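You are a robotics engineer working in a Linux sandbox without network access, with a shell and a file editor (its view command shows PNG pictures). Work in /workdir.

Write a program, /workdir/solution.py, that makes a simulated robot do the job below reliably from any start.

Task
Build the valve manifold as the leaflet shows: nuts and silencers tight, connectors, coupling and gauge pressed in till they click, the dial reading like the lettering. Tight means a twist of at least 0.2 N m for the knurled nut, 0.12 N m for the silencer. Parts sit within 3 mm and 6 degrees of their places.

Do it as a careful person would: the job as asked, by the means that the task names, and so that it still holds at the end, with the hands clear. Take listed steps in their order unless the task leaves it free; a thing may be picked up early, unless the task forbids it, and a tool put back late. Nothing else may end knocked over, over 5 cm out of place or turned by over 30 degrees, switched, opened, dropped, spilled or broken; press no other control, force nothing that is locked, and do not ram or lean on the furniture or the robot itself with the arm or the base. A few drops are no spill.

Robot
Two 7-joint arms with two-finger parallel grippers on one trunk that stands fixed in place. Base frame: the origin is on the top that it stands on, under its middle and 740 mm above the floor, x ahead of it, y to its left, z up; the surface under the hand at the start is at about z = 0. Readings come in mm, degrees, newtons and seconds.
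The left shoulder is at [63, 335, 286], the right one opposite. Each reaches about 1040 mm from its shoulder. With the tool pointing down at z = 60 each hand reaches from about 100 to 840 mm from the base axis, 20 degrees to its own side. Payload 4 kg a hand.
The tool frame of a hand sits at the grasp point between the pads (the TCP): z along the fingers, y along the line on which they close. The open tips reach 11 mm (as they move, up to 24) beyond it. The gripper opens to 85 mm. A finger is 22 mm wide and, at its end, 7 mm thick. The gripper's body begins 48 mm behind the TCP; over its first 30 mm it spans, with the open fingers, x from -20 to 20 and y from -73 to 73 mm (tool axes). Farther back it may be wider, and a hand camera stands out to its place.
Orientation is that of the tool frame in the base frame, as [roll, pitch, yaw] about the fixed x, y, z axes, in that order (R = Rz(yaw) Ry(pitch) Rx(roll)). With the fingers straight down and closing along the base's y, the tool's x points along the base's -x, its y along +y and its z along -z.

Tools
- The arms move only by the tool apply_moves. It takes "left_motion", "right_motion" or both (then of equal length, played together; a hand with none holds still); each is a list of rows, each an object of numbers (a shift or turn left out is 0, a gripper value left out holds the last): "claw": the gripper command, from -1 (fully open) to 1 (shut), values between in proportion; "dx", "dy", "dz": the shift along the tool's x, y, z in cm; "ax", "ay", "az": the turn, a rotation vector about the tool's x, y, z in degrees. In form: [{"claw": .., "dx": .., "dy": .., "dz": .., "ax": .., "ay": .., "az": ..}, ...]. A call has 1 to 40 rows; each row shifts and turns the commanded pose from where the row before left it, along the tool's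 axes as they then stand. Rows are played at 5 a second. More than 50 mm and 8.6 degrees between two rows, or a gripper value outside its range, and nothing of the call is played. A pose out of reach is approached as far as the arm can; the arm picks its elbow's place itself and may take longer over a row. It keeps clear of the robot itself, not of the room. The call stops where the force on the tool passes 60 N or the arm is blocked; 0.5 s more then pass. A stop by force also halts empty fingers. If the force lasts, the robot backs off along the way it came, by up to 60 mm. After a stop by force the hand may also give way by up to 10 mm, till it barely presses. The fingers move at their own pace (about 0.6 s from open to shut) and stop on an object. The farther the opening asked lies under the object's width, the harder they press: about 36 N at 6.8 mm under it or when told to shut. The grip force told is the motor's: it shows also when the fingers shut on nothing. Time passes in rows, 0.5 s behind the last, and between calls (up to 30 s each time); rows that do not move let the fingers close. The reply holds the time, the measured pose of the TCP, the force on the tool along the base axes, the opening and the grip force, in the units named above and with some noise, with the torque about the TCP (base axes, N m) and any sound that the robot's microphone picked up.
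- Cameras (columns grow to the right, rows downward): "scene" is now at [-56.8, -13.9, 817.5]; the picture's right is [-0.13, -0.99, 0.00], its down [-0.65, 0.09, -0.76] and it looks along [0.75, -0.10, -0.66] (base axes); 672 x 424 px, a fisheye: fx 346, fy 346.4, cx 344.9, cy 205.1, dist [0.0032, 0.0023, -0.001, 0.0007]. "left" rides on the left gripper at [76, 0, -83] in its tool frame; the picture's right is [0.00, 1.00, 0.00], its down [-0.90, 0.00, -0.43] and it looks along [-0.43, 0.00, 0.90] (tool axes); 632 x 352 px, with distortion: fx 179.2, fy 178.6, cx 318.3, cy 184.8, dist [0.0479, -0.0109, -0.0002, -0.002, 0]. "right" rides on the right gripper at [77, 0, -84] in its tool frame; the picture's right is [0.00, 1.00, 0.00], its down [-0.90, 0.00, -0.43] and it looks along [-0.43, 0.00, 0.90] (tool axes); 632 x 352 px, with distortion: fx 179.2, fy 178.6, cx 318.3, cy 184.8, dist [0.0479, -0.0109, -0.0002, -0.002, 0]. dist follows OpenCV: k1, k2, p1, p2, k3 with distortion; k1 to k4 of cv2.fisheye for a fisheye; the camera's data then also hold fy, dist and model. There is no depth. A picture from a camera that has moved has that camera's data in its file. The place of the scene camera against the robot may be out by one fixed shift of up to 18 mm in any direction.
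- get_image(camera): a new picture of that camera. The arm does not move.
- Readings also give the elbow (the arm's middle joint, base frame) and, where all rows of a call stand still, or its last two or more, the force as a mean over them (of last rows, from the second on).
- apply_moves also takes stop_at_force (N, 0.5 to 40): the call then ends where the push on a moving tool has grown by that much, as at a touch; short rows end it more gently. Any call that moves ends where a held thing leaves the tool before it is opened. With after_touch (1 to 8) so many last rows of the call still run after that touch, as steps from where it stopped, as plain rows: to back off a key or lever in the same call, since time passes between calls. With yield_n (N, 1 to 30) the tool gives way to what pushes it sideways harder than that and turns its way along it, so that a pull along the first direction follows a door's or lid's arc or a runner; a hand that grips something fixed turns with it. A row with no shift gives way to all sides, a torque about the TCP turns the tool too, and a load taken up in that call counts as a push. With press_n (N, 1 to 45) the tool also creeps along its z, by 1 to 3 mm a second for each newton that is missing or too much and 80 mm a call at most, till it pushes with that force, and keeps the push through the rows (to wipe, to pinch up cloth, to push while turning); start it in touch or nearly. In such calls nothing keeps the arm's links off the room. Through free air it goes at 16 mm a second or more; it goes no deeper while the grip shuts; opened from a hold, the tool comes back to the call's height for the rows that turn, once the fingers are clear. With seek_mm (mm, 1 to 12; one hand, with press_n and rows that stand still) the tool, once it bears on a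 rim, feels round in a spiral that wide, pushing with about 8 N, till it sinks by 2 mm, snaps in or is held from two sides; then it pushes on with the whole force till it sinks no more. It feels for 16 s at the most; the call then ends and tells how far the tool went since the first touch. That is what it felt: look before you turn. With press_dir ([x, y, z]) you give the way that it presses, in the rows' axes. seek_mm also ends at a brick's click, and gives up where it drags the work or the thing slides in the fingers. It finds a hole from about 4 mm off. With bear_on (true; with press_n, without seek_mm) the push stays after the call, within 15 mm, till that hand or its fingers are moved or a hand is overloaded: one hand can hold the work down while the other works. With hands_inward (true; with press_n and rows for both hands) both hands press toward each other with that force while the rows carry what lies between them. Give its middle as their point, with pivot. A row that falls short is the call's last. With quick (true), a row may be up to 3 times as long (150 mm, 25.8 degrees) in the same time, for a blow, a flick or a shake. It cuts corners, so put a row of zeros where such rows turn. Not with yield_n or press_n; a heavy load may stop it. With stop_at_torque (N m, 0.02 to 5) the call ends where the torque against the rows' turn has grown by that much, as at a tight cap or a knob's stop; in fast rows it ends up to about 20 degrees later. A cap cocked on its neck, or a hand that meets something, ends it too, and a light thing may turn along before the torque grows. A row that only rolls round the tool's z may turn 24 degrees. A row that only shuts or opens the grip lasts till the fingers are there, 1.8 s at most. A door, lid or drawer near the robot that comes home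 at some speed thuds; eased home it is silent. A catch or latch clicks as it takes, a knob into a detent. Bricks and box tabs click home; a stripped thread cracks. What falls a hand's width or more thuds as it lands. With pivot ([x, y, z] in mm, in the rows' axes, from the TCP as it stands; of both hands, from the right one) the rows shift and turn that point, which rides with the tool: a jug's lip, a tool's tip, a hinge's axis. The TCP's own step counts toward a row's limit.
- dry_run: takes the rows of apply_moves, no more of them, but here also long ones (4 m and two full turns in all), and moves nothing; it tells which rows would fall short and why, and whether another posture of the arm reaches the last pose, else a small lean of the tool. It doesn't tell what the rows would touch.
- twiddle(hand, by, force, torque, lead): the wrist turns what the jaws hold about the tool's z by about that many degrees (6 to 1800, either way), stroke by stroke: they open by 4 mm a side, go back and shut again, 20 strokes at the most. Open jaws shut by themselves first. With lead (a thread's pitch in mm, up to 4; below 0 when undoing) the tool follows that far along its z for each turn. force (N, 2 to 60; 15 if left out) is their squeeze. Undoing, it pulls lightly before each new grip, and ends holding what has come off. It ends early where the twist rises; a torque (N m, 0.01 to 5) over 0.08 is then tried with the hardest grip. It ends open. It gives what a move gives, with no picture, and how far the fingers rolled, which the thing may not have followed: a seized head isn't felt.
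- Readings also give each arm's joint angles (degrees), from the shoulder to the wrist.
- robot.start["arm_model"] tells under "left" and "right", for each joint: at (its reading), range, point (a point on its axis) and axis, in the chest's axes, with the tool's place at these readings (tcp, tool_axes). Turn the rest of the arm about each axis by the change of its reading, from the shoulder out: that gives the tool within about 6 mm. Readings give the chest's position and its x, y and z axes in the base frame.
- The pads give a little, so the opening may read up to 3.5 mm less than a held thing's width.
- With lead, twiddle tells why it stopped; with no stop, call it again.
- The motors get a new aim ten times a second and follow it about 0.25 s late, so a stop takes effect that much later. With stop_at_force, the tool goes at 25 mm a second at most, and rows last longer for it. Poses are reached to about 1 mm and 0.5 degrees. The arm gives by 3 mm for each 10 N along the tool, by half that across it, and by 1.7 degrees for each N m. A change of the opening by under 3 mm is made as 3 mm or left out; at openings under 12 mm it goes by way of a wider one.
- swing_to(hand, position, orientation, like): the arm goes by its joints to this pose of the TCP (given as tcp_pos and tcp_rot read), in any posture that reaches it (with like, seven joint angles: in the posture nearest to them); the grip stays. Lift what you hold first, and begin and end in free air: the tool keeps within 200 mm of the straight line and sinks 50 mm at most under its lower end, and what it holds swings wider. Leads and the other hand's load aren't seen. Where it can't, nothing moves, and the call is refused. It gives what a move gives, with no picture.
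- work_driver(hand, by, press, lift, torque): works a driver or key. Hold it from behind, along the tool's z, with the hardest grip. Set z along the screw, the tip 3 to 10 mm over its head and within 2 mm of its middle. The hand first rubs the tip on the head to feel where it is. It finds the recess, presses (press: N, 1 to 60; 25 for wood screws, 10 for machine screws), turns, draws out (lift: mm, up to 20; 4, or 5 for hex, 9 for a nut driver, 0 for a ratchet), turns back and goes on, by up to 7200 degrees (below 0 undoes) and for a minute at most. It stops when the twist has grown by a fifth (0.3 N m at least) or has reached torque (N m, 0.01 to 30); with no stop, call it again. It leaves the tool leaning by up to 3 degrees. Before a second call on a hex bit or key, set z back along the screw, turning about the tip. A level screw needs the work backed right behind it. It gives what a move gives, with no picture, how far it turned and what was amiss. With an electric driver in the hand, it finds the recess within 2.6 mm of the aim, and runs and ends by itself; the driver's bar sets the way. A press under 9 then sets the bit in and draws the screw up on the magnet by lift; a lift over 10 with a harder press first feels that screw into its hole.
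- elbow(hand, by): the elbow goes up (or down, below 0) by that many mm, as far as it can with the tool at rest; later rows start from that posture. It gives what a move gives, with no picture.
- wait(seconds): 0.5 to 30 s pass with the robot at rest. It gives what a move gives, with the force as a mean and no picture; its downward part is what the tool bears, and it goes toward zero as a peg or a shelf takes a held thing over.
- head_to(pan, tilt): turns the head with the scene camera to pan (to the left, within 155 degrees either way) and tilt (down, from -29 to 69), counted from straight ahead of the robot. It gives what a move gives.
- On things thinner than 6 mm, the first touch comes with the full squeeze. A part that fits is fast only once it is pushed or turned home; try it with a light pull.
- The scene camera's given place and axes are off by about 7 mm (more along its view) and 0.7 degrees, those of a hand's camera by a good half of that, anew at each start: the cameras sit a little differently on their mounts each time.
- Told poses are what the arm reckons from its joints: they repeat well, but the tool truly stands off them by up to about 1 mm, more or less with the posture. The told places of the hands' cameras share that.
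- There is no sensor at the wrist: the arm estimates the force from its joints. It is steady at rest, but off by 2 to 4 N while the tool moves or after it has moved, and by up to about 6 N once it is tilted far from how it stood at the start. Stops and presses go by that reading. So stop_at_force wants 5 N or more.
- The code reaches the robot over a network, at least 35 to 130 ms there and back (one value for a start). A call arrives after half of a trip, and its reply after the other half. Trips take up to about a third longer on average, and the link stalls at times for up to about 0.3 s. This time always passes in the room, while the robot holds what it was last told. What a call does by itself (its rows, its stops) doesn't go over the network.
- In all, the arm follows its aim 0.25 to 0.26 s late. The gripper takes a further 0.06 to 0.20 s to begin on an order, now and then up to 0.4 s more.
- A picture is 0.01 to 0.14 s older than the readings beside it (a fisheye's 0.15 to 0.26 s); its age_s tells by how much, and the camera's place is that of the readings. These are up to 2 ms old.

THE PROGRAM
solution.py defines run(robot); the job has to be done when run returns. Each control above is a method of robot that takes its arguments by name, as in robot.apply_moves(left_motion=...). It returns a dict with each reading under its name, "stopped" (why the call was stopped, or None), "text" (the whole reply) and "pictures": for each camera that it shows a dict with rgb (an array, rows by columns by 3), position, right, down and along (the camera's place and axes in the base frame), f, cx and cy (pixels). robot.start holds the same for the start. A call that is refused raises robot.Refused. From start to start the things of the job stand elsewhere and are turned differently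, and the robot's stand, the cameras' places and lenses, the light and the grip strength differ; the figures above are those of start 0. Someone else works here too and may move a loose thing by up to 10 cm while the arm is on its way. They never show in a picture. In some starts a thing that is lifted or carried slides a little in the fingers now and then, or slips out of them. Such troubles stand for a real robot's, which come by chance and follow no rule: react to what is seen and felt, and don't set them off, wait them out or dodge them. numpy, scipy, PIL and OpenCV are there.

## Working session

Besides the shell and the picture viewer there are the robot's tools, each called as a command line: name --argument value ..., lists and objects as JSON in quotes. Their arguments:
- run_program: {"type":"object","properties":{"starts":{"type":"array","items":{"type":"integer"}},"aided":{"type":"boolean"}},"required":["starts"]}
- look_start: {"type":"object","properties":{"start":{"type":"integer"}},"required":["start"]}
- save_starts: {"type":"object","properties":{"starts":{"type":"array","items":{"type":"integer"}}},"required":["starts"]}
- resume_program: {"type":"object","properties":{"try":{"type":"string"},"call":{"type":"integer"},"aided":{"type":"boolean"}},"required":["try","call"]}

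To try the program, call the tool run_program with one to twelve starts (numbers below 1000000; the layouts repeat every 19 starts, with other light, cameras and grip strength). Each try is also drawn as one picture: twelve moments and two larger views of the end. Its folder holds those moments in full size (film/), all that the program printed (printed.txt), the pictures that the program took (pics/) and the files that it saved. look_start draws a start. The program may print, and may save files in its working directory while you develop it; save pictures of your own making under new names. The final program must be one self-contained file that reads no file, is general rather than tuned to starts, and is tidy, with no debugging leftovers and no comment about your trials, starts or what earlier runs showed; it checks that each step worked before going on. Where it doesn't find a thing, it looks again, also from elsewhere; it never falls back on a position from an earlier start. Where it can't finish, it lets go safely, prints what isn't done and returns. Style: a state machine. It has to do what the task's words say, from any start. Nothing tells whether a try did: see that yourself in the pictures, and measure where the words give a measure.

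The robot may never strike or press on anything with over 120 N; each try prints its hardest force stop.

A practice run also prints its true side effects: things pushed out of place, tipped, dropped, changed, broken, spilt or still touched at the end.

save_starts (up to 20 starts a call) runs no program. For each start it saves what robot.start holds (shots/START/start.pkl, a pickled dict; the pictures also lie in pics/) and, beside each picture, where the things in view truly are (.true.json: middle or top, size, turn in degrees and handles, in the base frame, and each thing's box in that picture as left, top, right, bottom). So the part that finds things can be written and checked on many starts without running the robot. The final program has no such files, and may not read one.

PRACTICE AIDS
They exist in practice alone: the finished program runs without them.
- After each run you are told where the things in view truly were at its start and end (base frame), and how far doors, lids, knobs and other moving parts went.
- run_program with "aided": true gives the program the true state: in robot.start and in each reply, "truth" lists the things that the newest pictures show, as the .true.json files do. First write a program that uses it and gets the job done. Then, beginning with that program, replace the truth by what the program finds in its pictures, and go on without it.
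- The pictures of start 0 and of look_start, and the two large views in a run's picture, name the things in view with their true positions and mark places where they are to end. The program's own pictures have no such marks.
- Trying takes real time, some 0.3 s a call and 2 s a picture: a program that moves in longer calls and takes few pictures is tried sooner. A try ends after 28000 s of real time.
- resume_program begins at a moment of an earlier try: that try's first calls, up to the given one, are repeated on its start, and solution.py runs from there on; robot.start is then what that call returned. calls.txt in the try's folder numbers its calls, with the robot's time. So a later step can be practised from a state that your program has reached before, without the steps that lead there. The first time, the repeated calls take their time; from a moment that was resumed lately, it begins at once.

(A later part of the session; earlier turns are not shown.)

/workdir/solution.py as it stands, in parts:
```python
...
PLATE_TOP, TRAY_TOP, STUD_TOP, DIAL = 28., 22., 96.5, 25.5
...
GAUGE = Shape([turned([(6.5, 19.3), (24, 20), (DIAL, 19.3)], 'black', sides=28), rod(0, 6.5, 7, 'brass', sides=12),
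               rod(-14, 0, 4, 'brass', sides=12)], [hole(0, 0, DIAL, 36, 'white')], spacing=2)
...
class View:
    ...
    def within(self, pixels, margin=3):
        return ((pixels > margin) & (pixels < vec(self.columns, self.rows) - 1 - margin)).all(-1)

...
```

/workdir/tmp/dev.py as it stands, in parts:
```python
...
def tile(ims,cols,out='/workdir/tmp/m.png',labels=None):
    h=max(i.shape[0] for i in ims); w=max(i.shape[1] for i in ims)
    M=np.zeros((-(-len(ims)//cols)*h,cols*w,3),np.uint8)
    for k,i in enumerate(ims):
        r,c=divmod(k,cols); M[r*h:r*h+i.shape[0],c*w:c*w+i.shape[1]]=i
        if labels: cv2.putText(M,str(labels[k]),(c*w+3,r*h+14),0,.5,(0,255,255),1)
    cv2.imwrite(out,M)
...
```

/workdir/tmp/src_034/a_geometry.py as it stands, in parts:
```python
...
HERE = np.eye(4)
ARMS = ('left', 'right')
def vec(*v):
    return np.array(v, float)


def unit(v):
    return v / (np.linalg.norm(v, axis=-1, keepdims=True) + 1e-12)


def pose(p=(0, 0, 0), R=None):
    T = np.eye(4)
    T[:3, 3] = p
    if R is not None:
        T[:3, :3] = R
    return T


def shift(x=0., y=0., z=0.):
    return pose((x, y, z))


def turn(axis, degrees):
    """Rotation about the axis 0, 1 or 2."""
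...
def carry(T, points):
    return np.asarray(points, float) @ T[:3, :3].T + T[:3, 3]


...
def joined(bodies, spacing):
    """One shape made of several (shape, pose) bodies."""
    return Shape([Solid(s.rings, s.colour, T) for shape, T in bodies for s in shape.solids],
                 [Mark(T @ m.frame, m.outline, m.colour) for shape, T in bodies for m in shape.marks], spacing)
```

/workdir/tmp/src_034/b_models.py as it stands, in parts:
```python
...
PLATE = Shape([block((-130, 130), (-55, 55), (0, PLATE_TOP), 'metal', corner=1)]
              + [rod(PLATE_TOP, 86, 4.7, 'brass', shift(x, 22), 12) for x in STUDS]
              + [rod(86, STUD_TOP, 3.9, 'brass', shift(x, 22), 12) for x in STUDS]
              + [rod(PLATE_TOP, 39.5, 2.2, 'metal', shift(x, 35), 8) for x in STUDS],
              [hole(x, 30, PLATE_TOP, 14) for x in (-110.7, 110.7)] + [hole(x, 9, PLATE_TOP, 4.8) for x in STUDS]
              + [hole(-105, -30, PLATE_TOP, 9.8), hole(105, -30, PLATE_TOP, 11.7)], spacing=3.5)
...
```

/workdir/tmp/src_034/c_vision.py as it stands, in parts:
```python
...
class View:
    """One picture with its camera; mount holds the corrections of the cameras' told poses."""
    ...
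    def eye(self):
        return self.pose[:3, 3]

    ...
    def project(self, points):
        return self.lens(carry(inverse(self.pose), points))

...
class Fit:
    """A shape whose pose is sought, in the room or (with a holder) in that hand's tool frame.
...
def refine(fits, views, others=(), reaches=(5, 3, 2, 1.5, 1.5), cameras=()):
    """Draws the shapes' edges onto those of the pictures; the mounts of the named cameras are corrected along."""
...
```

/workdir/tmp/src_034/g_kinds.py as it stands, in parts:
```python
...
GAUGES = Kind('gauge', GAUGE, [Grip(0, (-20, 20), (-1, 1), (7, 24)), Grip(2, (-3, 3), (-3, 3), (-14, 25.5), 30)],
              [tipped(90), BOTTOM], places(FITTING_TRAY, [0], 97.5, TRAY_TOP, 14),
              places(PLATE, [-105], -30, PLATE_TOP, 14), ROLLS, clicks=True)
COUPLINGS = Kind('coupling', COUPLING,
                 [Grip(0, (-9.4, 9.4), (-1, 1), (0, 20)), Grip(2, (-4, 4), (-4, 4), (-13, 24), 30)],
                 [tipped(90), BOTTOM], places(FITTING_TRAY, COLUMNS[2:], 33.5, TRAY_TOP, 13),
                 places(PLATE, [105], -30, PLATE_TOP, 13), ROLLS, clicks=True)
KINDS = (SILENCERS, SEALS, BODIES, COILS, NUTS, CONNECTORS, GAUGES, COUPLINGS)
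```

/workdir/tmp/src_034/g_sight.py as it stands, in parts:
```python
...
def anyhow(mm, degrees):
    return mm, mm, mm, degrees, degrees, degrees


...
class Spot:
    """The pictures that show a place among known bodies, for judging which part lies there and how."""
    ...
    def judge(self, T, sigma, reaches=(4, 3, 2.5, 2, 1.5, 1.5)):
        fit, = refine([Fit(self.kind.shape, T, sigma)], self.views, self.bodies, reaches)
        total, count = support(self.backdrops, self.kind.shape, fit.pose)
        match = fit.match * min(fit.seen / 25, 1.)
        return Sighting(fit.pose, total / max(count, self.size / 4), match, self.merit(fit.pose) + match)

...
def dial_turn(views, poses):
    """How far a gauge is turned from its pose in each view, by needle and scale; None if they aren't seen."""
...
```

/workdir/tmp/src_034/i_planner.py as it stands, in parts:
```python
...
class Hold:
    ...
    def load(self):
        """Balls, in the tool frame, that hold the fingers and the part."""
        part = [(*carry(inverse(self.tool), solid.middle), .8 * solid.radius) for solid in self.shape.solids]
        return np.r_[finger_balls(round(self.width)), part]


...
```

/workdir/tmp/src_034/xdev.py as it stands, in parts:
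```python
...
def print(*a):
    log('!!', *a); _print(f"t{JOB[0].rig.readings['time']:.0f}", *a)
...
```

run_program --starts '[121,122,123,124,125,126,127,128,129,130,131,132]'

```text
start 121: the program ran to its end; ended at 2081 s after 1005 calls; force stops 0; side effects: none; picture: runs/034_start121/film.png
truly, at the start (base frame, mm): valve manifold middle [167.0, 17.0, 49.0], turned -72.0 degrees; seal plate middle [168.0, 404.0, 31.0], turned -86.0 degrees; valve body middle [243.0, 409.0, 37.0], turned -86.0 degrees; solenoid coil middle [340.0, 416.0, 38.0], turned -86.0 degrees; seal plate middle [172.0, 343.0, 31.0], turned -86.0 degrees; valve body middle [247.0, 348.0, 37.0], turned -86.0 degrees; solenoid coil middle [345.0, 355.0, 38.0], turned -86.0 degrees; seal plate middle [177.0, 282.0, 31.0], turned -86.0 degrees; valve body middle [251.0, 287.0, 37.0], turned -86.0 degrees; solenoid coil middle [349.0, 294.0, 38.0], turned -86.0 degrees; knurled nut middle [172.0, -189.0, 29.0], turned 180.0 degrees; coil connector middle [238.0, -189.0, 31.0], turned -90.0 degrees; knurled nut middle [172.0, -250.0, 29.0], turned 180.0 degrees; coil connector middle [447.0, -261.0, 12.0], turned -87.0 degrees; knurled nut middle [172.0, -311.0, 29.0], turned 180.0 degrees; coil connector middle [238.0, -311.0, 31.0], turned -90.0 degrees
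truly, at the end (base frame, mm): valve manifold middle [167.0, 17.0, 49.0], turned -72.0 degrees; solenoid coil middle [157.0, 74.0, 70.0], turned -72.0 degrees; solenoid coil middle [192.0, -36.0, 70.0], turned -72.0 degrees; solenoid coil middle [174.0, 19.0, 70.0], turned -73.0 degrees; knurled nut middle [188.0, 24.0, 92.0], turned 68.0 degrees; coil connector middle [165.0, -44.0, 76.0], turned -72.0 degrees; knurled nut middle [171.0, 79.0, 92.0], turned 23.0 degrees; coil connector middle [130.0, 66.0, 76.0], turned -72.0 degrees; knurled nut middle [206.0, -32.0, 92.0], turned 41.0 degrees; coil connector middle [148.0, 10.0, 76.0], turned -73.0 degrees; silencer middle [162.0, 132.0, 42.0], turned -66.0 degrees; silencer middle [230.0, -80.0, 42.0], turned 169.0 degrees; air coupling middle [170.0, -92.0, 34.0], turned -88.0 degrees; pressure gauge middle [107.0, 108.0, 34.0], turned -70.0 degrees; orange t-shirt middle [153.0, -741.0, 32.0], its own corners (two of the hem, then the upper outer ends) [[74.0, -745.0, 1.0], [146.0, -737.0, 1.0], [202.0, -839.0, 1.0], [98.0, -664.0, 1.0]], the middle of its top edge [237.0, -763.0, 5.0], 20% lying open
Setback in lift: stopped in row 7 (right hand): the held thing left the tool; the commanded pose is now the measured one

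start 122: the program ran to its end; ended at 1977 s after 1012 calls; force stops 0; side effects: none; picture: runs/034_start122/film.png
truly, at the start (base frame, mm): valve manifold middle [409.0, 258.0, 49.0], turned -136.0 degrees; seal plate middle [575.0, 544.0, 31.0], turned -127.0 degrees; valve body middle [635.0, 500.0, 37.0], turned -127.0 degrees; solenoid coil middle [713.0, 441.0, 38.0], turned -127.0 degrees; seal plate middle [538.0, 496.0, 31.0], turned -127.0 degrees; valve body middle [598.0, 451.0, 37.0], turned -127.0 degrees; solenoid coil middle [677.0, 392.0, 38.0], turned -127.0 degrees; seal plate middle [502.0, 447.0, 31.0], turned -127.0 degrees; valve body middle [562.0, 402.0, 37.0], turned -127.0 degrees; solenoid coil middle [640.0, 343.0, 38.0], turned -127.0 degrees; knurled nut middle [200.0, 169.0, 29.0], turned 135.0 degrees; coil connector middle [247.0, 122.0, 31.0], turned -135.0 degrees; knurled nut middle [157.0, 126.0, 29.0], turned 135.0 degrees; coil connector middle [108.0, 145.0, 12.0], turned 43.0 degrees; knurled nut middle [114.0, 83.0, 29.0], turned 135.0 degrees; coil connector middle [161.0, 36.0, 31.0], turned -135.0 degrees
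truly, at the end (base frame, mm): valve manifold middle [410.0, 257.0, 49.0], turned -137.0 degrees; valve body middle [422.0, 245.0, 46.0], turned -137.0 degrees; solenoid coil middle [372.0, 212.0, 70.0], turned -137.0 degrees; seal plate middle [424.0, 241.0, 30.0], turned -137.0 degrees; valve body middle [379.0, 205.0, 46.0], turned -137.0 degrees; solenoid coil middle [457.0, 292.0, 70.0], turned -137.0 degrees; seal plate middle [382.0, 202.0, 30.0], turned -137.0 degrees; valve body middle [464.0, 285.0, 46.0], turned -137.0 degrees; solenoid coil middle [415.0, 252.0, 70.0], turned -137.0 degrees; knurled nut middle [383.0, 202.0, 92.0], turned 6.0 degrees; coil connector middle [353.0, 232.0, 76.0], turned -137.0 degrees; knurled nut middle [467.0, 281.0, 92.0], turned -111.0 degrees; coil connector middle [439.0, 313.0, 76.0], turned -137.0 degrees; knurled nut middle [425.0, 241.0, 92.0], turned 166.0 degrees; coil connector middle [396.0, 273.0, 76.0], turned -137.0 degrees; silencer middle [350.0, 159.0, 42.0], turned 35.0 degrees

start 123: the program ran to its end; ended at 1900 s after 970 calls; force stops 0; side effects: none; picture: runs/034_start123/film.png
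truly, at the start (base frame, mm): valve manifold middle [247.0, -199.0, 49.0], turned -51.0 degrees; seal plate middle [235.0, 203.0, 31.0], turned -108.0 degrees; valve body middle [307.0, 181.0, 37.0], turned -108.0 degrees; solenoid coil middle [400.0, 151.0, 38.0], turned -108.0 degrees; seal plate middle [217.0, 145.0, 31.0], turned -108.0 degrees; valve body middle [289.0, 123.0, 37.0], turned -108.0 degrees; solenoid coil middle [382.0, 93.0, 38.0], turned -108.0 degrees; seal plate middle [199.0, 87.0, 31.0], turned -108.0 degrees; valve body middle [270.0, 64.0, 37.0], turned -108.0 degrees; solenoid coil middle [364.0, 35.0, 38.0], turned -108.0 degrees; knurled nut middle [222.0, -439.0, 29.0], turned 180.0 degrees; coil connector middle [288.0, -439.0, 31.0], turned -90.0 degrees; knurled nut middle [222.0, -500.0, 29.0], turned 180.0 degrees; coil connector middle [288.0, -500.0, 31.0], turned -90.0 degrees; knurled nut middle [222.0, -561.0, 29.0], turned 180.0 degrees; coil connector middle [288.0, -561.0, 31.0], turned -90.0 degrees
truly, at the end (base frame, mm): valve manifold middle [248.0, -198.0, 49.0], turned -51.0 degrees; seal plate middle [265.0, -185.0, 30.0], turned -52.0 degrees; valve body middle [262.0, -187.0, 46.0], turned -51.0 degrees; solenoid coil middle [254.0, -193.0, 70.0], turned -52.0 degrees; seal plate middle [230.0, -139.0, 30.0], turned -51.0 degrees; valve body middle [225.0, -142.0, 46.0], turned -52.0 degrees; solenoid coil middle [218.0, -148.0, 70.0], turned -51.0 degrees; seal plate middle [302.0, -229.0, 30.0], turned -52.0 degrees; valve body middle [298.0, -232.0, 46.0], turned -52.0 degrees; solenoid coil middle [290.0, -239.0, 70.0], turned -52.0 degrees; knurled nut middle [229.0, -139.0, 92.0], turned -125.0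 degrees; coil connector middle [232.0, -211.0, 76.0], turned -52.0 degrees; knurled nut middle [265.0, -184.0, 92.0], turned -102.0 degrees; coil connector middle [196.0, -166.0, 76.0], turned -51.0 degrees; knurled nut middle [302.0, -230.0, 92.0], turned -55.0 degrees; coil connector middle [268.0, -256.0, 76.0], turned -52.0 degrees

start 124: the program ran to its end; ended at 2274 s after 1081 calls; force stops 0; side effects: none; picture: runs/034_start124/film.png
truly, at the start (base frame, mm): valve manifold middle [371.0, 267.0, 49.0], turned 54.0 degrees; seal plate middle [613.0, 600.0, 31.0], turned -130.0 degrees; valve body middle [670.0, 552.0, 37.0], turned -130.0 degrees; solenoid coil middle [746.0, 490.0, 38.0], turned -130.0 degrees; seal plate middle [574.0, 553.0, 31.0], turned -130.0 degrees; valve body middle [631.0, 505.0, 37.0], turned -130.0 degrees; solenoid coil middle [707.0, 443.0, 38.0], turned -130.0 degrees; seal plate middle [535.0, 506.0, 31.0], turned -130.0 degrees; valve body middle [593.0, 458.0, 37.0], turned -130.0 degrees; solenoid coil middle [668.0, 396.0, 38.0], turned -130.0 degrees; knurled nut middle [200.0, 169.0, 29.0], turned 135.0 degrees; coil connector middle [247.0, 122.0, 31.0], turned -135.0 degrees; knurled nut middle [157.0, 126.0, 29.0], turned 135.0 degrees; coil connector middle [75.0, 41.0, 12.0], turned 157.0 degrees; knurled nut middle [114.0, 83.0, 29.0], turned 135.0 degrees; coil connector middle [99.0, -8.0, 12.0], turned -11.0 degrees
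truly, at the end (base frame, mm): valve manifold middle [370.0, 267.0, 49.0], turned 54.0 degrees; seal plate middle [353.0, 279.0, 30.0], turned 54.0 degrees; valve body middle [357.0, 277.0, 46.0], turned 54.0 degrees; solenoid coil middle [331.0, 225.0, 70.0], turned 54.0 degrees; valve body middle [323.0, 230.0, 46.0], turned 53.0 degrees; solenoid coil middle [365.0, 272.0, 70.0], turned 54.0 degrees; seal plate middle [319.0, 234.0, 30.0], turned 54.0 degrees; valve body middle [390.0, 324.0, 46.0], turned 53.0 degrees; solenoid coil middle [398.0, 318.0, 70.0], turned 54.0 degrees; knurled nut middle [387.0, 327.0, 92.0], turned 39.0 degrees; coil connector middle [353.0, 208.0, 76.0], turned 54.0 degrees; knurled nut middle [319.0, 233.0, 92.0], turned 125.0 degrees; coil connector middle [387.0, 255.0, 76.0], turned 54.0 degrees; knurled nut middle [353.0, 280.0, 92.0], turned -135.0 degrees; coil connector middle [421.0, 302.0, 76.0], turned 54.0 degrees; silencer middle [281.0, 195.0, 42.0], turned -79.0 degrees
Setback in lift: stopped in row 10 (left hand): the held thing left the tool; the commanded pose is now the measured one
Setback in carry: the valve body has slipped out
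Setback in carry: stopped (left hand): the held thing left the tool; the commanded pose is now the measured one

start 125: the program ran to its end; ended at 2088 s after 1001 calls; force stops 0; side effects: none; picture: runs/034_start125/film.png
truly, at the start (base frame, mm): valve manifold middle [303.0, 263.0, 49.0], turned -26.0 degrees; seal plate middle [600.0, 601.0, 31.0], turned -120.0 degrees; valve body middle [664.0, 563.0, 37.0], turned -120.0 degrees; solenoid coil middle [749.0, 514.0, 38.0], turned -120.0 degrees; seal plate middle [569.0, 549.0, 31.0], turned -120.0 degrees; valve body middle [633.0, 511.0, 37.0], turned -120.0 degrees; solenoid coil middle [718.0, 461.0, 38.0], turned -120.0 degrees; seal plate middle [538.0, 496.0, 31.0], turned -120.0 degrees; valve body middle [602.0, 458.0, 37.0], turned -120.0 degrees; solenoid coil middle [687.0, 408.0, 38.0], turned -120.0 degrees; knurled nut middle [200.0, 169.0, 29.0], turned 135.0 degrees; coil connector middle [247.0, 122.0, 31.0], turned -135.0 degrees; knurled nut middle [157.0, 126.0, 29.0], turned 135.0 degrees; coil connector middle [248.0, -106.0, 12.0], turned -12.0 degrees; knurled nut middle [114.0, 83.0, 29.0], turned 135.0 degrees; coil connector middle [161.0, 36.0, 31.0], turned -135.0 degrees
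truly, at the end (base frame, mm): valve manifold middle [304.0, 264.0, 49.0], turned -25.0 degrees; seal plate middle [262.0, 309.0, 30.0], turned -26.0 degrees; valve body middle [259.0, 305.0, 46.0], turned -27.0 degrees; solenoid coil middle [255.0, 296.0, 70.0], turned -26.0 degrees; seal plate middle [366.0, 259.0, 30.0], turned -25.0 degrees; valve body middle [311.0, 280.0, 46.0], turned -26.0 degrees; solenoid coil middle [307.0, 271.0, 70.0], turned -26.0 degrees; seal plate middle [313.0, 284.0, 30.0], turned -26.0 degrees; valve body middle [364.0, 255.0, 46.0], turned -26.0 degrees; solenoid coil middle [360.0, 246.0, 70.0], turned -26.0 degrees; knurled nut middle [314.0, 284.0, 92.0], turned 123.0 degrees; coil connector middle [243.0, 271.0, 76.0], turned -26.0 degrees; knurled nut middle [261.0, 309.0, 92.0], turned 119.0 degrees; coil connector middle [347.0, 221.0, 76.0], turned -26.0 degrees; knurled nut middle [366.0, 259.0, 92.0], turned -144.0 degrees; coil connector middle [295.0, 246.0, 76.0], turned -26.0 degrees

start 126: the program ran to its end; ended at 2206 s after 1085 calls; force stops 0; side effects: none; picture: runs/034_start126/film.png
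truly, at the start (base frame, mm): valve manifold middle [390.0, 401.0, 49.0], turned -178.0 degrees; seal plate middle [660.0, 623.0, 31.0], turned -129.0 degrees; valve body middle [718.0, 575.0, 37.0], turned -129.0 degrees; solenoid coil middle [794.0, 514.0, 38.0], turned -129.0 degrees; seal plate middle [621.0, 575.0, 31.0], turned -129.0 degrees; valve body middle [679.0, 528.0, 37.0], turned -129.0 degrees; solenoid coil middle [755.0, 466.0, 38.0], turned -129.0 degrees; seal plate middle [583.0, 528.0, 31.0], turned -129.0 degrees; valve body middle [641.0, 481.0, 37.0], turned -129.0 degrees; solenoid coil middle [717.0, 419.0, 38.0], turned -129.0 degrees; knurled nut middle [200.0, 169.0, 29.0], turned 135.0 degrees; coil connector middle [280.0, 162.0, 12.0], turned -126.0 degrees; knurled nut middle [157.0, 126.0, 29.0], turned 135.0 degrees; coil connector middle [204.0, 79.0, 31.0], turned -135.0 degrees; knurled nut middle [114.0, 83.0, 29.0], turned 135.0 degrees; coil connector middle [161.0, 36.0, 31.0], turned -135.0 degrees
truly, at the end (base frame, mm): valve manifold middle [389.0, 402.0, 49.0], turned -178.0 degrees; seal plate middle [332.0, 378.0, 30.0], turned -178.0 degrees; valve body middle [331.0, 383.0, 46.0], turned -178.0 degrees; solenoid coil middle [332.0, 392.0, 70.0], turned -179.0 degrees; seal plate middle [390.0, 379.0, 30.0], turned -178.0 degrees; valve body middle [447.0, 387.0, 46.0], turned -178.0 degrees; solenoid coil middle [448.0, 396.0, 70.0], turned -179.0 degrees; valve body middle [389.0, 385.0, 46.0], turned -178.0 degrees; solenoid coil middle [390.0, 394.0, 70.0], turned -178.0 degrees; knurled nut middle [332.0, 378.0, 92.0], turned 164.0 degrees; coil connector middle [332.0, 420.0, 76.0], turned -179.0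 degrees; knurled nut middle [390.0, 380.0, 92.0], turned -143.0 degrees; coil connector middle [447.0, 425.0, 76.0], turned -179.0 degrees; knurled nut middle [448.0, 381.0, 92.0], turned -154.0 degrees; coil connector middle [389.0, 423.0, 77.0], turned -178.0 degrees; silencer middle [279.0, 368.0, 42.0], turned 160.0 degrees
Setback in carry: stopped (left hand): the held thing left the tool; the commanded pose is now the measured one
Setback in lift: stopped in row 4 (left hand): the held thing left the tool; the commanded pose is now the measured one
Setback in carry: stopped (left hand): the held thing left the tool; the commanded pose is now the measured one

start 127: the program ran to its end; ended at 2416 s after 1155 calls; force stops 0; side effects: none; picture: runs/034_start127/film.png
truly, at the start (base frame, mm): valve manifold middle [392.0, 247.0, 49.0], turned -54.0 degrees; seal plate middle [625.0, 544.0, 31.0], turned -160.0 degrees; valve body middle [651.0, 474.0, 37.0], turned -160.0 degrees; solenoid coil middle [685.0, 382.0, 38.0], turned -160.0 degrees; seal plate middle [568.0, 523.0, 31.0], turned -160.0 degrees; valve body middle [594.0, 452.0, 37.0], turned -160.0 degrees; solenoid coil middle [628.0, 360.0, 38.0], turned -160.0 degrees; seal plate middle [511.0, 502.0, 31.0], turned -160.0 degrees; valve body middle [537.0, 431.0, 37.0], turned -160.0 degrees; solenoid coil middle [571.0, 339.0, 38.0], turned -160.0 degrees; knurled nut middle [200.0, 169.0, 29.0], turned 135.0 degrees; coil connector middle [364.0, 77.0, 12.0], turned 53.0 degrees; knurled nut middle [157.0, 126.0, 29.0], turned 135.0 degrees; coil connector middle [204.0, 79.0, 31.0], turned -135.0 degrees; knurled nut middle [114.0, 83.0, 29.0], turned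 135.0 degrees; coil connector middle [232.0, -107.0, 12.0], turned -79.0 degrees
truly, at the end (base frame, mm): valve manifold middle [389.0, 250.0, 49.0], turned -54.0 degrees; valve body middle [369.0, 307.0, 46.0], turned -54.0 degrees; solenoid coil middle [428.0, 207.0, 70.0], turned -55.0 degrees; seal plate middle [407.0, 263.0, 30.0], turned -54.0 degrees; valve body middle [403.0, 260.0, 46.0], turned -54.0 degrees; solenoid coil middle [395.0, 254.0, 70.0], turned -54.0 degrees; seal plate middle [440.0, 216.0, 30.0], turned -54.0 degrees; valve body middle [436.0, 213.0, 46.0], turned -54.0 degrees; solenoid coil middle [361.0, 301.0, 70.0], turned -55.0 degrees; knurled nut middle [440.0, 216.0, 92.0], turned -31.0 degrees; coil connector middle [338.0, 285.0, 76.0], turned -55.0 degrees; knurled nut middle [406.0, 263.0, 92.0], turned 155.0 degrees; coil connector middle [405.0, 191.0, 76.0], turned -55.0 degrees; knurled nut middle [373.0, 310.0, 92.0], turned -136.0 degrees; coil connector middle [372.0, 238.0, 76.0], turned -54.0 degrees; silencer middle [478.0, 177.0, 42.0], turned -25.0 degrees

start 128: the program ran to its end; ended at 2009 s after 983 calls; force stops 0; side effects: none; picture: runs/034_start128/film.png
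truly, at the start (base frame, mm): valve manifold middle [323.0, -195.0, 49.0], turned -19.0 degrees; seal plate middle [226.0, 188.0, 31.0], turned -95.0 degrees; valve body middle [301.0, 182.0, 37.0], turned -95.0 degrees; solenoid coil middle [399.0, 173.0, 38.0], turned -95.0 degrees; seal plate middle [221.0, 127.0, 31.0], turned -95.0 degrees; valve body middle [296.0, 121.0, 37.0], turned -95.0 degrees; solenoid coil middle [393.0, 112.0, 38.0], turned -95.0 degrees; seal plate middle [216.0, 67.0, 31.0], turned -95.0 degrees; valve body middle [290.0, 60.0, 37.0], turned -95.0 degrees; solenoid coil middle [388.0, 52.0, 38.0], turned -95.0 degrees; knurled nut middle [213.0, -340.0, 29.0], turned 178.0 degrees; coil connector middle [279.0, -343.0, 31.0], turned -92.0 degrees; knurled nut middle [210.0, -401.0, 29.0], turned 178.0 degrees; coil connector middle [276.0, -404.0, 31.0], turned -92.0 degrees; knurled nut middle [208.0, -462.0, 29.0], turned 178.0 degrees; coil connector middle [274.0, -465.0, 31.0], turned -92.0 degrees
truly, at the end (base frame, mm): valve manifold middle [340.0, -196.0, 49.0], turned -29.0 degrees; valve body middle [298.0, -153.0, 46.0], turned -28.0 degrees; solenoid coil middle [293.0, -162.0, 70.0], turned -28.0 degrees; valve body middle [399.0, -209.0, 46.0], turned -30.0 degrees; solenoid coil middle [393.0, -217.0, 70.0], turned -32.0 degrees; seal plate middle [402.0, -204.0, 30.0], turned -30.0 degrees; valve body middle [349.0, -181.0, 46.0], turned -29.0 degrees; solenoid coil middle [343.0, -189.0, 70.0], turned -32.0 degrees; knurled nut middle [402.0, -204.0, 92.0], turned -68.0 degrees; coil connector middle [281.0, -187.0, 76.0], turned -28.0 degrees; knurled nut middle [300.0, -148.0, 92.0], turned -69.0 degrees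; coil connector middle [328.0, -213.0, 76.0], turned -32.0 degrees; knurled nut middle [351.0, -176.0, 92.0], turned 164.0 degrees; coil connector middle [379.0, -241.0, 76.0], turned -32.0 degrees; silencer middle [257.0, -116.0, 42.0], turned 113.0 degrees; silencer middle [452.0, -223.0, 42.0], turned -122.0 degrees

start 129: the program ran to its end; ended at 2254 s after 1120 calls; force stops 0; side effects: none; picture: runs/034_start129/film.png
truly, at the start (base frame, mm): valve manifold middle [456.0, 332.0, 49.0], turned -91.0 degrees; seal plate middle [641.0, 609.0, 31.0], turned -127.0 degrees; valve body middle [701.0, 564.0, 37.0], turned -127.0 degrees; solenoid coil middle [779.0, 505.0, 38.0], turned -127.0 degrees; seal plate middle [604.0, 560.0, 31.0], turned -127.0 degrees; valve body middle [664.0, 515.0, 37.0], turned -127.0 degrees; solenoid coil middle [743.0, 456.0, 38.0], turned -127.0 degrees; seal plate middle [567.0, 511.0, 31.0], turned -127.0 degrees; valve body middle [628.0, 466.0, 37.0], turned -127.0 degrees; solenoid coil middle [706.0, 408.0, 38.0], turned -127.0 degrees; knurled nut middle [200.0, 169.0, 29.0], turned 135.0 degrees; coil connector middle [141.0, -20.0, 12.0], turned -147.0 degrees; knurled nut middle [157.0, 126.0, 29.0], turned 135.0 degrees; coil connector middle [372.0, 78.0, 12.0], turned -146.0 degrees; knurled nut middle [114.0, 83.0, 29.0], turned 135.0 degrees; coil connector middle [161.0, 36.0, 31.0], turned -135.0 degrees
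truly, at the end (base frame, mm): valve manifold middle [456.0, 333.0, 49.0], turned -91.0 degrees; valve body middle [474.0, 391.0, 46.0], turned -92.0 degrees; solenoid coil middle [464.0, 390.0, 70.0], turned -91.0 degrees; seal plate middle [477.0, 333.0, 30.0], turned -91.0 degrees; valve body middle [473.0, 333.0, 46.0], turned -91.0 degrees; solenoid coil middle [463.0, 333.0, 70.0], turned -91.0 degrees; valve body middle [472.0, 275.0, 46.0], turned -92.0 degrees; solenoid coil middle [462.0, 275.0, 70.0], turned -91.0 degrees; knurled nut middle [477.0, 274.0, 92.0], turned 49.0 degrees; coil connector middle [435.0, 334.0, 76.0], turned -91.0 degrees; knurled nut middle [478.0, 332.0, 92.0], turned 80.0 degrees; coil connector middle [436.0, 391.0, 76.0], turned -91.0 degrees; knurled nut middle [479.0, 390.0, 92.0], turned 160.0 degrees; coil connector middle [434.0, 275.0, 76.0], turned -91.0 degrees; silencer middle [488.0, 443.0, 42.0], turned -94.0 degrees; silencer middle [483.0, 221.0, 42.0], turned 100.0 degrees

start 130: the program ran to its end; ended at 1766 s after 862 calls; force stops 0; side effects: none; picture: runs/034_start130/film.png
truly, at the start (base frame, mm): valve manifold middle [235.0, 35.0, 49.0], turned -107.0 degrees; seal plate middle [253.0, 420.0, 31.0], turned -108.0 degrees; valve body middle [325.0, 397.0, 37.0], turned -108.0 degrees; solenoid coil middle [418.0, 368.0, 38.0], turned -108.0 degrees; seal plate middle [235.0, 362.0, 31.0], turned -108.0 degrees; valve body middle [306.0, 339.0, 37.0], turned -108.0 degrees; solenoid coil middle [400.0, 310.0, 38.0], turned -108.0 degrees; seal plate middle [216.0, 304.0, 31.0], turned -108.0 degrees; valve body middle [288.0, 281.0, 37.0], turned -108.0 degrees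; solenoid coil middle [381.0, 252.0, 38.0], turned -108.0 degrees; knurled nut middle [227.0, -267.0, 29.0], turned -176.0 degrees; coil connector middle [293.0, -263.0, 31.0], turned -86.0 degrees; knurled nut middle [231.0, -328.0, 29.0], turned -176.0 degrees; coil connector middle [297.0, -324.0, 31.0], turned -86.0 degrees; knurled nut middle [235.0, -389.0, 29.0], turned -176.0 degrees; coil connector middle [301.0, -384.0, 31.0], turned -86.0 degrees
truly, at the end (base frame, mm): valve manifold middle [232.0, 37.0, 49.0], turned -106.0 degrees; seal plate middle [238.0, -25.0, 30.0], turned -106.0 degrees; valve body middle [233.0, -24.0, 46.0], turned -106.0 degrees; solenoid coil middle [223.0, -21.0, 70.0], turned -106.0 degrees; valve body middle [248.0, 32.0, 46.0], turned -106.0 degrees; solenoid coil middle [239.0, 35.0, 70.0], turned -106.0 degrees; seal plate middle [270.0, 86.0, 30.0], turned -106.0 degrees; valve body middle [265.0, 88.0, 46.0], turned -106.0 degrees; solenoid coil middle [256.0, 90.0, 70.0], turned -106.0 degrees; knurled nut middle [270.0, 86.0, 92.0], turned 162.0 degrees; coil connector middle [229.0, 98.0, 76.0], turned -106.0 degrees; knurled nut middle [237.0, -25.0, 92.0], turned 169.0 degrees; coil connector middle [212.0, 43.0, 76.0], turned -106.0 degrees; knurled nut middle [254.0, 30.0, 92.0], turned -110.0 degrees; coil connector middle [196.0, -13.0, 76.0], turned -106.0 degrees; silencer middle [292.0, 135.0, 42.0], turned 60.0 degrees

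start 131: the program ran to its end; ended at 2183 s after 1098 calls; force stops 0; side effects: none; picture: runs/034_start131/film.png
truly, at the start (base frame, mm): valve manifold middle [249.0, 51.0, 49.0], turned -161.0 degrees; seal plate middle [169.0, 416.0, 31.0], turned -81.0 degrees; valve body middle [243.0, 428.0, 37.0], turned -81.0 degrees; solenoid coil middle [340.0, 442.0, 38.0], turned -81.0 degrees; seal plate middle [178.0, 356.0, 31.0], turned -81.0 degrees; valve body middle [252.0, 367.0, 37.0], turned -81.0 degrees; solenoid coil middle [349.0, 382.0, 38.0], turned -81.0 degrees; seal plate middle [188.0, 296.0, 31.0], turned -81.0 degrees; valve body middle [262.0, 307.0, 37.0], turned -81.0 degrees; solenoid coil middle [359.0, 322.0, 38.0], turned -81.0 degrees; knurled nut middle [172.0, -189.0, 29.0], turned -180.0 degrees; coil connector middle [281.0, -114.0, 12.0], turned 178.0 degrees; knurled nut middle [172.0, -250.0, 29.0], turned 180.0 degrees; coil connector middle [340.0, -395.0, 12.0], turned -26.0 degrees; knurled nut middle [172.0, -311.0, 29.0], turned -180.0 degrees; coil connector middle [238.0, -311.0, 31.0], turned -90.0 degrees
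truly, at the end (base frame, mm): valve manifold middle [249.0, 50.0, 49.0], turned -161.0 degrees; valve body middle [309.0, 53.0, 46.0], turned -161.0 degrees; solenoid coil middle [196.0, 25.0, 70.0], turned -162.0 degrees; seal plate middle [201.0, 11.0, 30.0], turned -162.0 degrees; valve body middle [254.0, 34.0, 46.0], turned -162.0 degrees; solenoid coil middle [251.0, 43.0, 70.0], turned -162.0 degrees; valve body middle [199.0, 15.0, 46.0], turned -161.0 degrees; solenoid coil middle [306.0, 62.0, 70.0], turned -161.0 degrees; knurled nut middle [200.0, 11.0, 92.0], turned 77.0 degrees; coil connector middle [243.0, 70.0, 76.0], turned -162.0 degrees; knurled nut middle [310.0, 48.0, 92.0], turned 59.0 degrees; coil connector middle [297.0, 88.0, 76.0], turned -161.0 degrees; knurled nut middle [255.0, 29.0, 92.0], turned -177.0 degrees; coil connector middle [187.0, 51.0, 76.0], turned -162.0 degrees; silencer middle [153.0, -13.0, 42.0], turned -174.0 degrees; silencer middle [363.0, 57.0, 42.0], turned 73.0 degrees
Setback in approach: it found no way there; nothing moved
Setback in grasp: the arm does not get to the seal plate

start 132: the program ran to its end; ended at 1964 s after 955 calls; force stops 0; side effects: none; picture: runs/034_start132/film.png
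truly, at the start (base frame, mm): valve manifold middle [383.0, 312.0, 49.0], turned 172.0 degrees; seal plate middle [649.0, 590.0, 31.0], turned -153.0 degrees; valve body middle [683.0, 524.0, 37.0], turned -153.0 degrees; solenoid coil middle [728.0, 436.0, 38.0], turned -153.0 degrees; seal plate middle [595.0, 562.0, 31.0], turned -153.0 degrees; valve body middle [629.0, 495.0, 37.0], turned -153.0 degrees; solenoid coil middle [674.0, 408.0, 38.0], turned -153.0 degrees; seal plate middle [540.0, 534.0, 31.0], turned -153.0 degrees; valve body middle [575.0, 467.0, 37.0], turned -153.0 degrees; solenoid coil middle [620.0, 380.0, 38.0], turned -153.0 degrees; knurled nut middle [207.0, 175.0, 29.0], turned 138.0 degrees; coil connector middle [325.0, 139.0, 12.0], turned -130.0 degrees; knurled nut middle [166.0, 130.0, 29.0], turned 138.0 degrees; coil connector middle [407.0, 34.0, 12.0], turned 120.0 degrees; knurled nut middle [126.0, 85.0, 29.0], turned 138.0 degrees; coil connector middle [175.0, 41.0, 31.0], turned -132.0 degrees
truly, at the end (base frame, mm): valve manifold middle [381.0, 313.0, 49.0], turned 172.0 degrees; seal plate middle [320.0, 300.0, 30.0], turned 171.0 degrees; valve body middle [322.0, 304.0, 46.0], turned 171.0 degrees; solenoid coil middle [323.0, 314.0, 70.0], turned 171.0 degrees; seal plate middle [378.0, 291.0, 30.0], turned 172.0 degrees; valve body middle [436.0, 287.0, 46.0], turned 171.0 degrees; solenoid coil middle [380.0, 306.0, 70.0], turned 172.0 degrees; valve body middle [378.0, 296.0, 46.0], turned 172.0 degrees; solenoid coil middle [437.0, 297.0, 70.0], turned 172.0 degrees; knurled nut middle [435.0, 283.0, 92.0], turned 90.0 degrees; coil connector middle [327.0, 341.0, 76.0], turned 171.0 degrees; knurled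 nut middle [320.0, 299.0, 92.0], turned 150.0 degrees; coil connector middle [441.0, 325.0, 76.0], turned 172.0 degrees; knurled nut middle [378.0, 291.0, 92.0], turned -175.0 degrees; coil connector middle [384.0, 333.0, 76.0], turned 172.0 degrees; silencer middle [267.0, 299.0, 42.0], turned -167.0 degrees
```

```bash
cd /workdir; ls runs/034_start122 runs/034_start122/film; ls runs/034_start122/pics | tail -6; tail -5 runs/034_start122/calls.txt; python - <<'E'
from PIL import Image
import glob
print([ (f.split('/')[-1],Image.open(f).size) for f in sorted(glob.glob('/workdir/runs/034_start122/film/*.png'))][-4:], Image.open('/workdir/runs/034_start122/film.png').size)
E
cat runs/034_start122/pics/$(ls runs/034_start122/pics | grep json | tail -1)
```

```text
runs/034_start122:
calls.txt
film
film.png
pics
printed.txt
solution.py

runs/034_start122/film:
00_0s.png
01_47s.png
02_116s.png
03_188s.png
04_312s.png
05_437s.png
06_673s.png
07_902s.png
08_1112s.png
09_1379s.png
10_1613s.png
11_1977s.png
985_left.json
985_left.png
994_left.json
994_left.png
997_left.json
997_left.png
1007 1960.8 s get_image
1008 1966.0 s swing_to
1009 1966.8 s apply_moves
1010 1966.8 s get_image
1011 1976.9 s swing_to
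[('08_1112s.png', (640, 400)), ('09_1379s.png', (640, 400)), ('10_1613s.png', (640, 400)), ('11_1977s.png', (640, 400))] (1280, 1000)
{"position": [103.4, -165.0, 117.1], "right": [0.5008, 0.8656, 0.0013], "down": [0.6571, -0.3811, 0.6504], "along": [0.5635, -0.3249, -0.7596], "f": 179.2, "cx": 318.3, "cy": 184.8, "fy": 178.6, "dist": [0.0479, -0.0109, -0.0002, -0.002, 0], "model": "radial", "age_s": 0.139}
```

View /workdir/runs/034_start128/film.png

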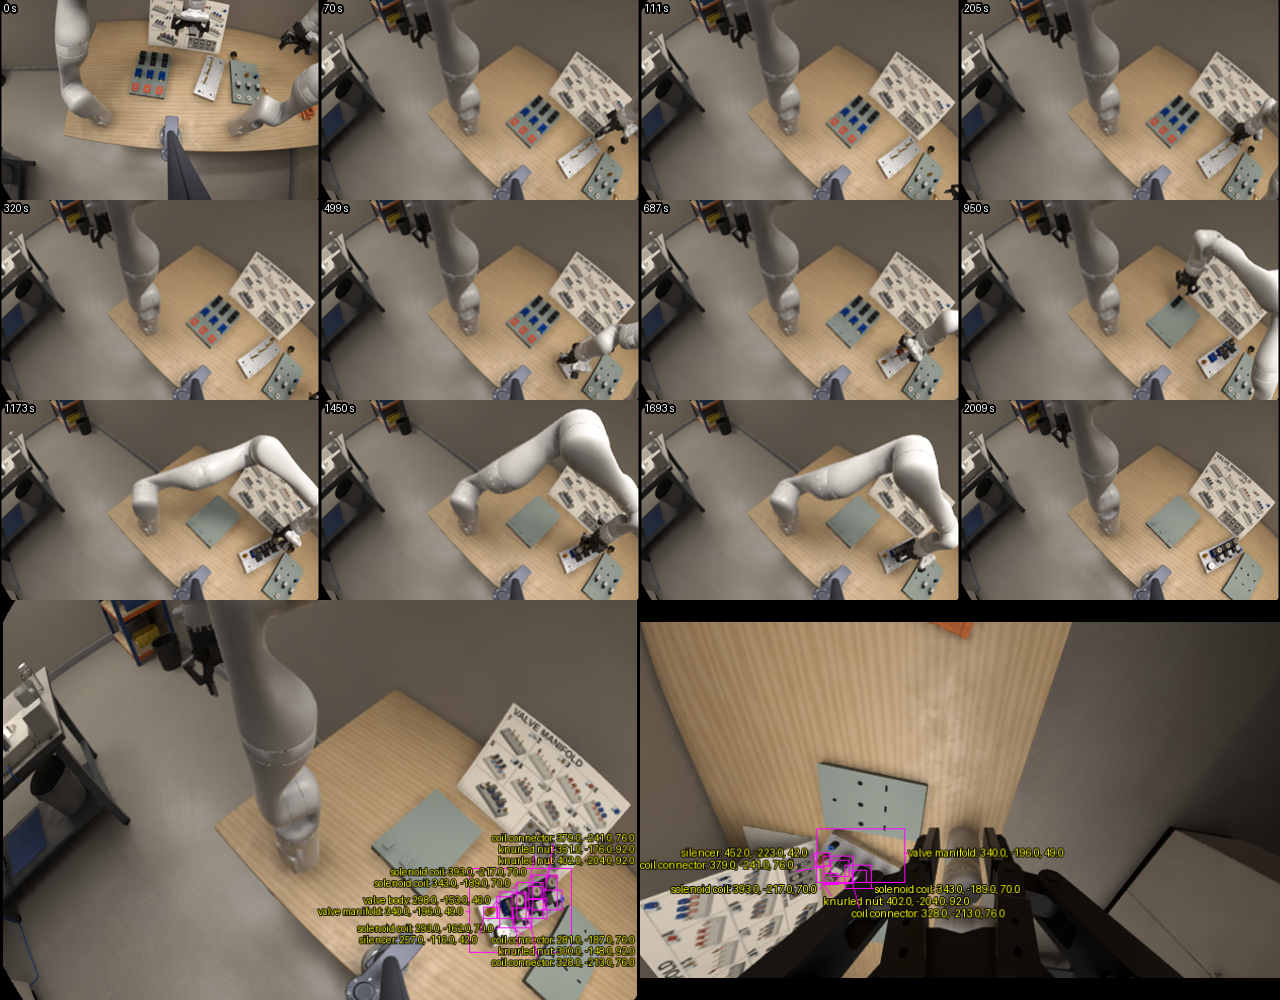

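```bash
cd /workdir; cat > tmp/q3.py <<'E'
exec(open('/workdir/tmp/s.py').read())
import json
from PIL import Image
END={121:(167,17,-72),122:(410,257,-137),123:(248,-198,-51),124:(370,267,54),125:(304,264,-25),126:(389,402,-178),127:(389,250,-54),128:(340,-196,-29),129:(456,333,-91),130:(232,37,-106),131:(249,50,-161),132:(381,313,172)}
RUN='034'
if len(sys.argv)>1: RUN=sys.argv[1]; END=eval(sys.argv[2])
ims=[];lab=[]
for s,(x,y,yaw) in END.items():
    d=f'runs/{RUN}_start{s}/pics/'
    fs=sorted(glob.glob(d+'*.json'),key=lambda f:int(f.split('/')[-1].split('_')[0]))[-3:]
    V=[]
    for f in fs:
        pic=json.load(open(f)); pic['rgb']=np.array(Image.open(f[:-4]+'png').convert('RGB')); cam=f.split('_')[-1][:-5]
        C=pose(pic['position'],np.c_[pic['right'],pic['down'],pic['along']])
        far={a:shift(0,0,5000) for a in ARMS}
        V.append(View(cam,pic,{c:np.eye(4) for c in ('left','right','scene')},far,{a:85 for a in ARMS},np.array([[0,0,5000,1.]])))
    P=pose(vec(x,y,0))@turn(2,yaw)
    out=[]
    allb=[(PLATE,HERE)]+[(k.shape,seat.local) for k in KINDS for seat in k.seats]
    best=None; dials=[]
    for v in V:
        f,=refine([Fit(joined(allb,3.5),P,anyhow(4,1))],[v],[],(8,6,5,4,3,2,1.5,1.5)); Q=f.pose
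        row=[]
        for k in (GAUGES,COUPLINGS):
            T=Q@k.seats[0].local
            sp=Spot(k,carry(T,k.shape.middle),[v],[(sh,Q@L) for sh,L in allb if sh is not k.shape])
            if sp.views:
                g=sp.judge(T,(.7,.7,3,1,1,.1)); row.append((round(g.match,2),round((g.pose-T)[2,3],1)))
                if k is GAUGES and g.match>.5:
                    dials.append(dial_turn([v],[g.pose]))
                    sc=unit(v.eye-g.pose[:3,3])[2]/np.linalg.norm(v.eye-g.pose[:3,3])
                    if best is None or sc>best[0]: best=(sc,v,Q)
        out.append([tuple(map(float,r)) for r in row])
    print(s,'dial',dials,'gauge/coupling (match,dz)',out)
    _,v,Q=best
    xs=np.arange(-150,150,1/1.4); ys=np.arange(80,-80,-1/1.4); X,Y=np.meshgrid(xs,ys)
    uv=v.project(carry(Q,np.stack([X,Y,0*X+50],-1))).astype(np.float32)
    ims.append(cv2.remap(np.ascontiguousarray(v.rgb[:,:,::-1]),uv[...,0],uv[...,1],cv2.INTER_CUBIC)); lab.append(s)
tile(ims,3,labels=lab)
E
python tmp/q3.py
```

```text
121 dial [None, None] gauge/coupling (match,dz) [[(0.76, -1.7)], [(0.82, 1.7)], [(0.64, -0.8), (0.87, 1.3)]]
122 dial [0.0, None] gauge/coupling (match,dz) [[(0.9, -0.6)], [(0.95, 0.0)], [(0.96, -0.0), (0.94, 0.2)]]
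123 dial [None, 1.0] gauge/coupling (match,dz) [[(0.89, -0.6), (0.8, 0.7)], [(0.45, 0.6), (0.91, -1.7)], [(0.88, -0.8)]]
124 dial [-2.0, 1.0, None] gauge/coupling (match,dz) [[(0.87, -0.0), (0.87, -1.0)], [(0.92, -0.3), (0.85, 0.6)], [(0.95, 0.6), (0.73, 0.4)]]
125 dial [None, 2.0] gauge/coupling (match,dz) [[(0.76, -0.4), (0.31, -1.4)], [(0.22, -0.3), (0.74, -0.1)], [(0.98, -0.1), (0.77, 0.1)]]
126 dial [None, 0.0, None] gauge/coupling (match,dz) [[(0.86, -0.8), (0.48, -0.0)], [(0.71, -0.9), (0.39, 1.1)], [(0.63, -0.3), (0.86, 1.3)]]
127 dial [-40.0, 0.0, 0.0] gauge/coupling (match,dz) [[(0.81, -0.4), (0.85, -0.1)], [(0.87, -0.1), (0.91, -0.7)], [(0.94, -0.3), (0.83, 0.4)]]
128 dial [0.0, None, None] gauge/coupling (match,dz) [[(0.83, -1.5), (0.63, 0.9)], [(0.96, 0.1), (0.79, 1.1)], [(0.8, 0.1), (0.87, -0.9)]]
129 dial [-1.0, None, -4.0] gauge/coupling (match,dz) [[(0.89, -0.1), (0.32, -0.7)], [(0.65, 0.6), (0.78, 1.9)], [(0.75, -1.1), (0.51, -0.4)]]
130 dial [0.0, 0.0] gauge/coupling (match,dz) [[(0.94, -0.8)], [(0.96, -1.0)], [(0.94, -0.5), (0.82, 0.4)]]
131 dial [None, 0.0, 0.0] gauge/coupling (match,dz) [[(0.62, -0.2), (0.75, -3.3)], [(0.89, -0.3), (0.84, 0.4)], [(0.88, -1.6), (0.63, -0.3)]]
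132 dial [None, None, None] gauge/coupling (match,dz) [[(0.94, -0.6)], [(0.81, -0.1), (0.75, 0.3)], [(0.56, -0.0), (0.91, 0.5)]]
```

View /workdir/tmp/m.png

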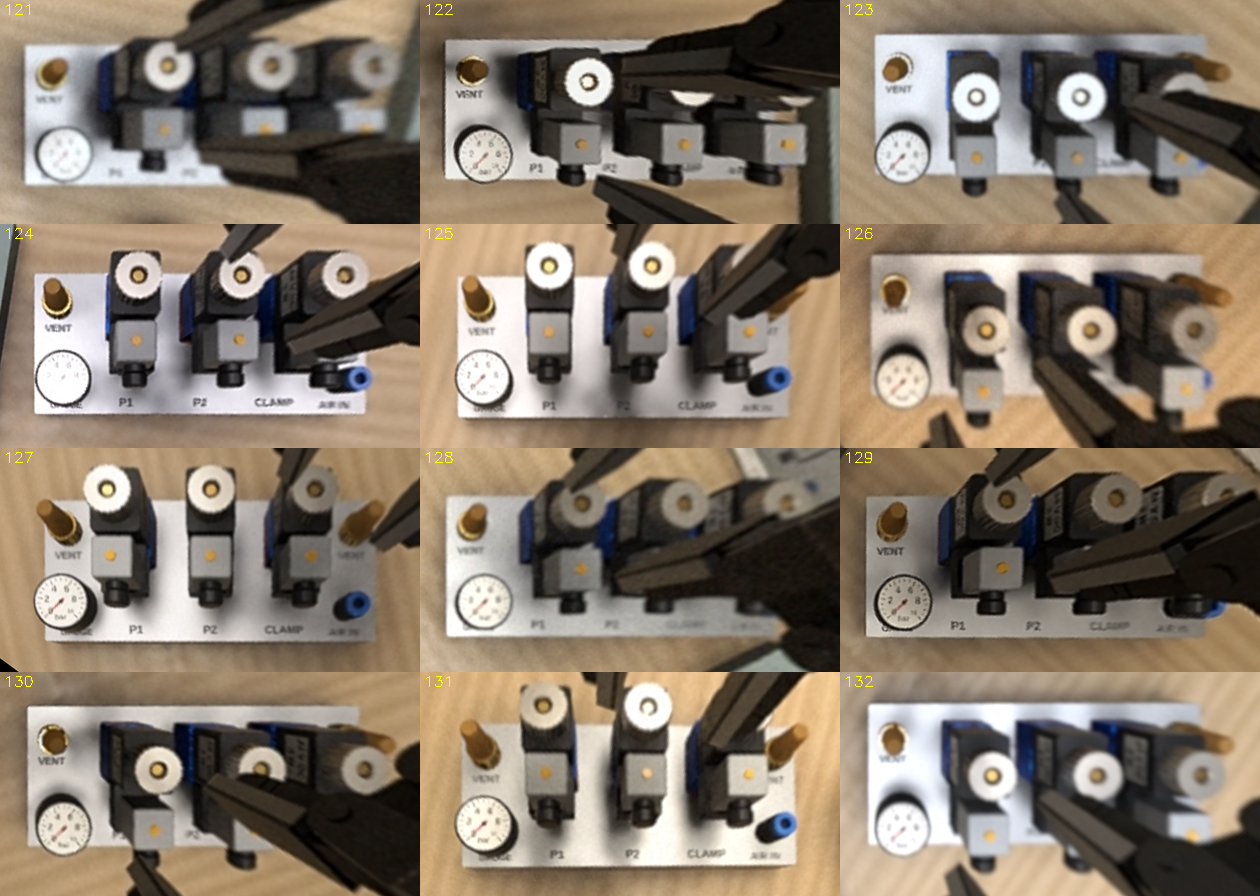

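```bash
cd /workdir; cat > tmp/q4.py <<'E'
exec(open('/workdir/tmp/s.py').read())
import json
from PIL import Image
ims=[];lab=[]
for s,(x,y,yaw) in {132:(381,313,172),127:(389,250,-54),121:(167,17,-72)}.items():
    d=f'runs/034_start{s}/pics/'
    fs=sorted(glob.glob(d+'*.json'),key=lambda f:int(f.split('/')[-1].split('_')[0]))[-14:]
    P=pose(vec(x,y,0))@turn(2,yaw); allb=[(PLATE,HERE)]+[(k.shape,seat.local) for k in KINDS[:-1] for seat in k.seats]; got=[]
    for f in fs:
        pic=json.load(open(f)); pic['rgb']=np.array(Image.open(f[:-4]+'png').convert('RGB')); cam=f.split('_')[-1][:-5]
        v=View(cam,pic,{c:np.eye(4) for c in ('left','right','scene')},{a:shift(0,0,5000) for a in ARMS},{a:85 for a in ARMS},np.array([[0,0,5000,1.]]))
        T=P@GAUGES.seats[0].local; dist=np.linalg.norm(v.eye-T[:3,3])
        if not v.within(v.project(T[None,:3,3]),15)[0]: continue
        g,=refine([Fit(GAUGE,T,(3,3,1,.5,.5,.01))],[v],[],(6,5,4,3,2,1.5,1.5))
        if g.match>.7: got.append((dist,dial_turn([v],[g.pose]),v,g.pose))
    got.sort(key=lambda g:g[0]); print(s,[(round(g[0]),g[1]) for g in got])
    for _,_,v,T in got[:2]:
        xs=np.arange(-25,25,1/6); X,Y=np.meshgrid(xs,-xs); uv=v.project(carry(T,np.stack([X,Y,0*X+DIAL],-1))).astype(np.float32)
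        im=cv2.remap(np.ascontiguousarray(v.rgb[:,:,::-1]),uv[...,0],uv[...,1],cv2.INTER_CUBIC); ims.append(im); lab.append(s)
tile(ims,3,labels=lab)
E
python tmp/q4.py; cat runs/034_start1*/printed.txt | grep -c -E "Not done|In doubt"; cmp solution.py runs/034_start132/solution.py && echo "same file as tried"
```

```text
132 [(266, None), (280, None)]
127 [(268, -1.0), (277, -1.0), (280, -43.0)]
121 [(161, 2.0)]
0
same file as tried
```

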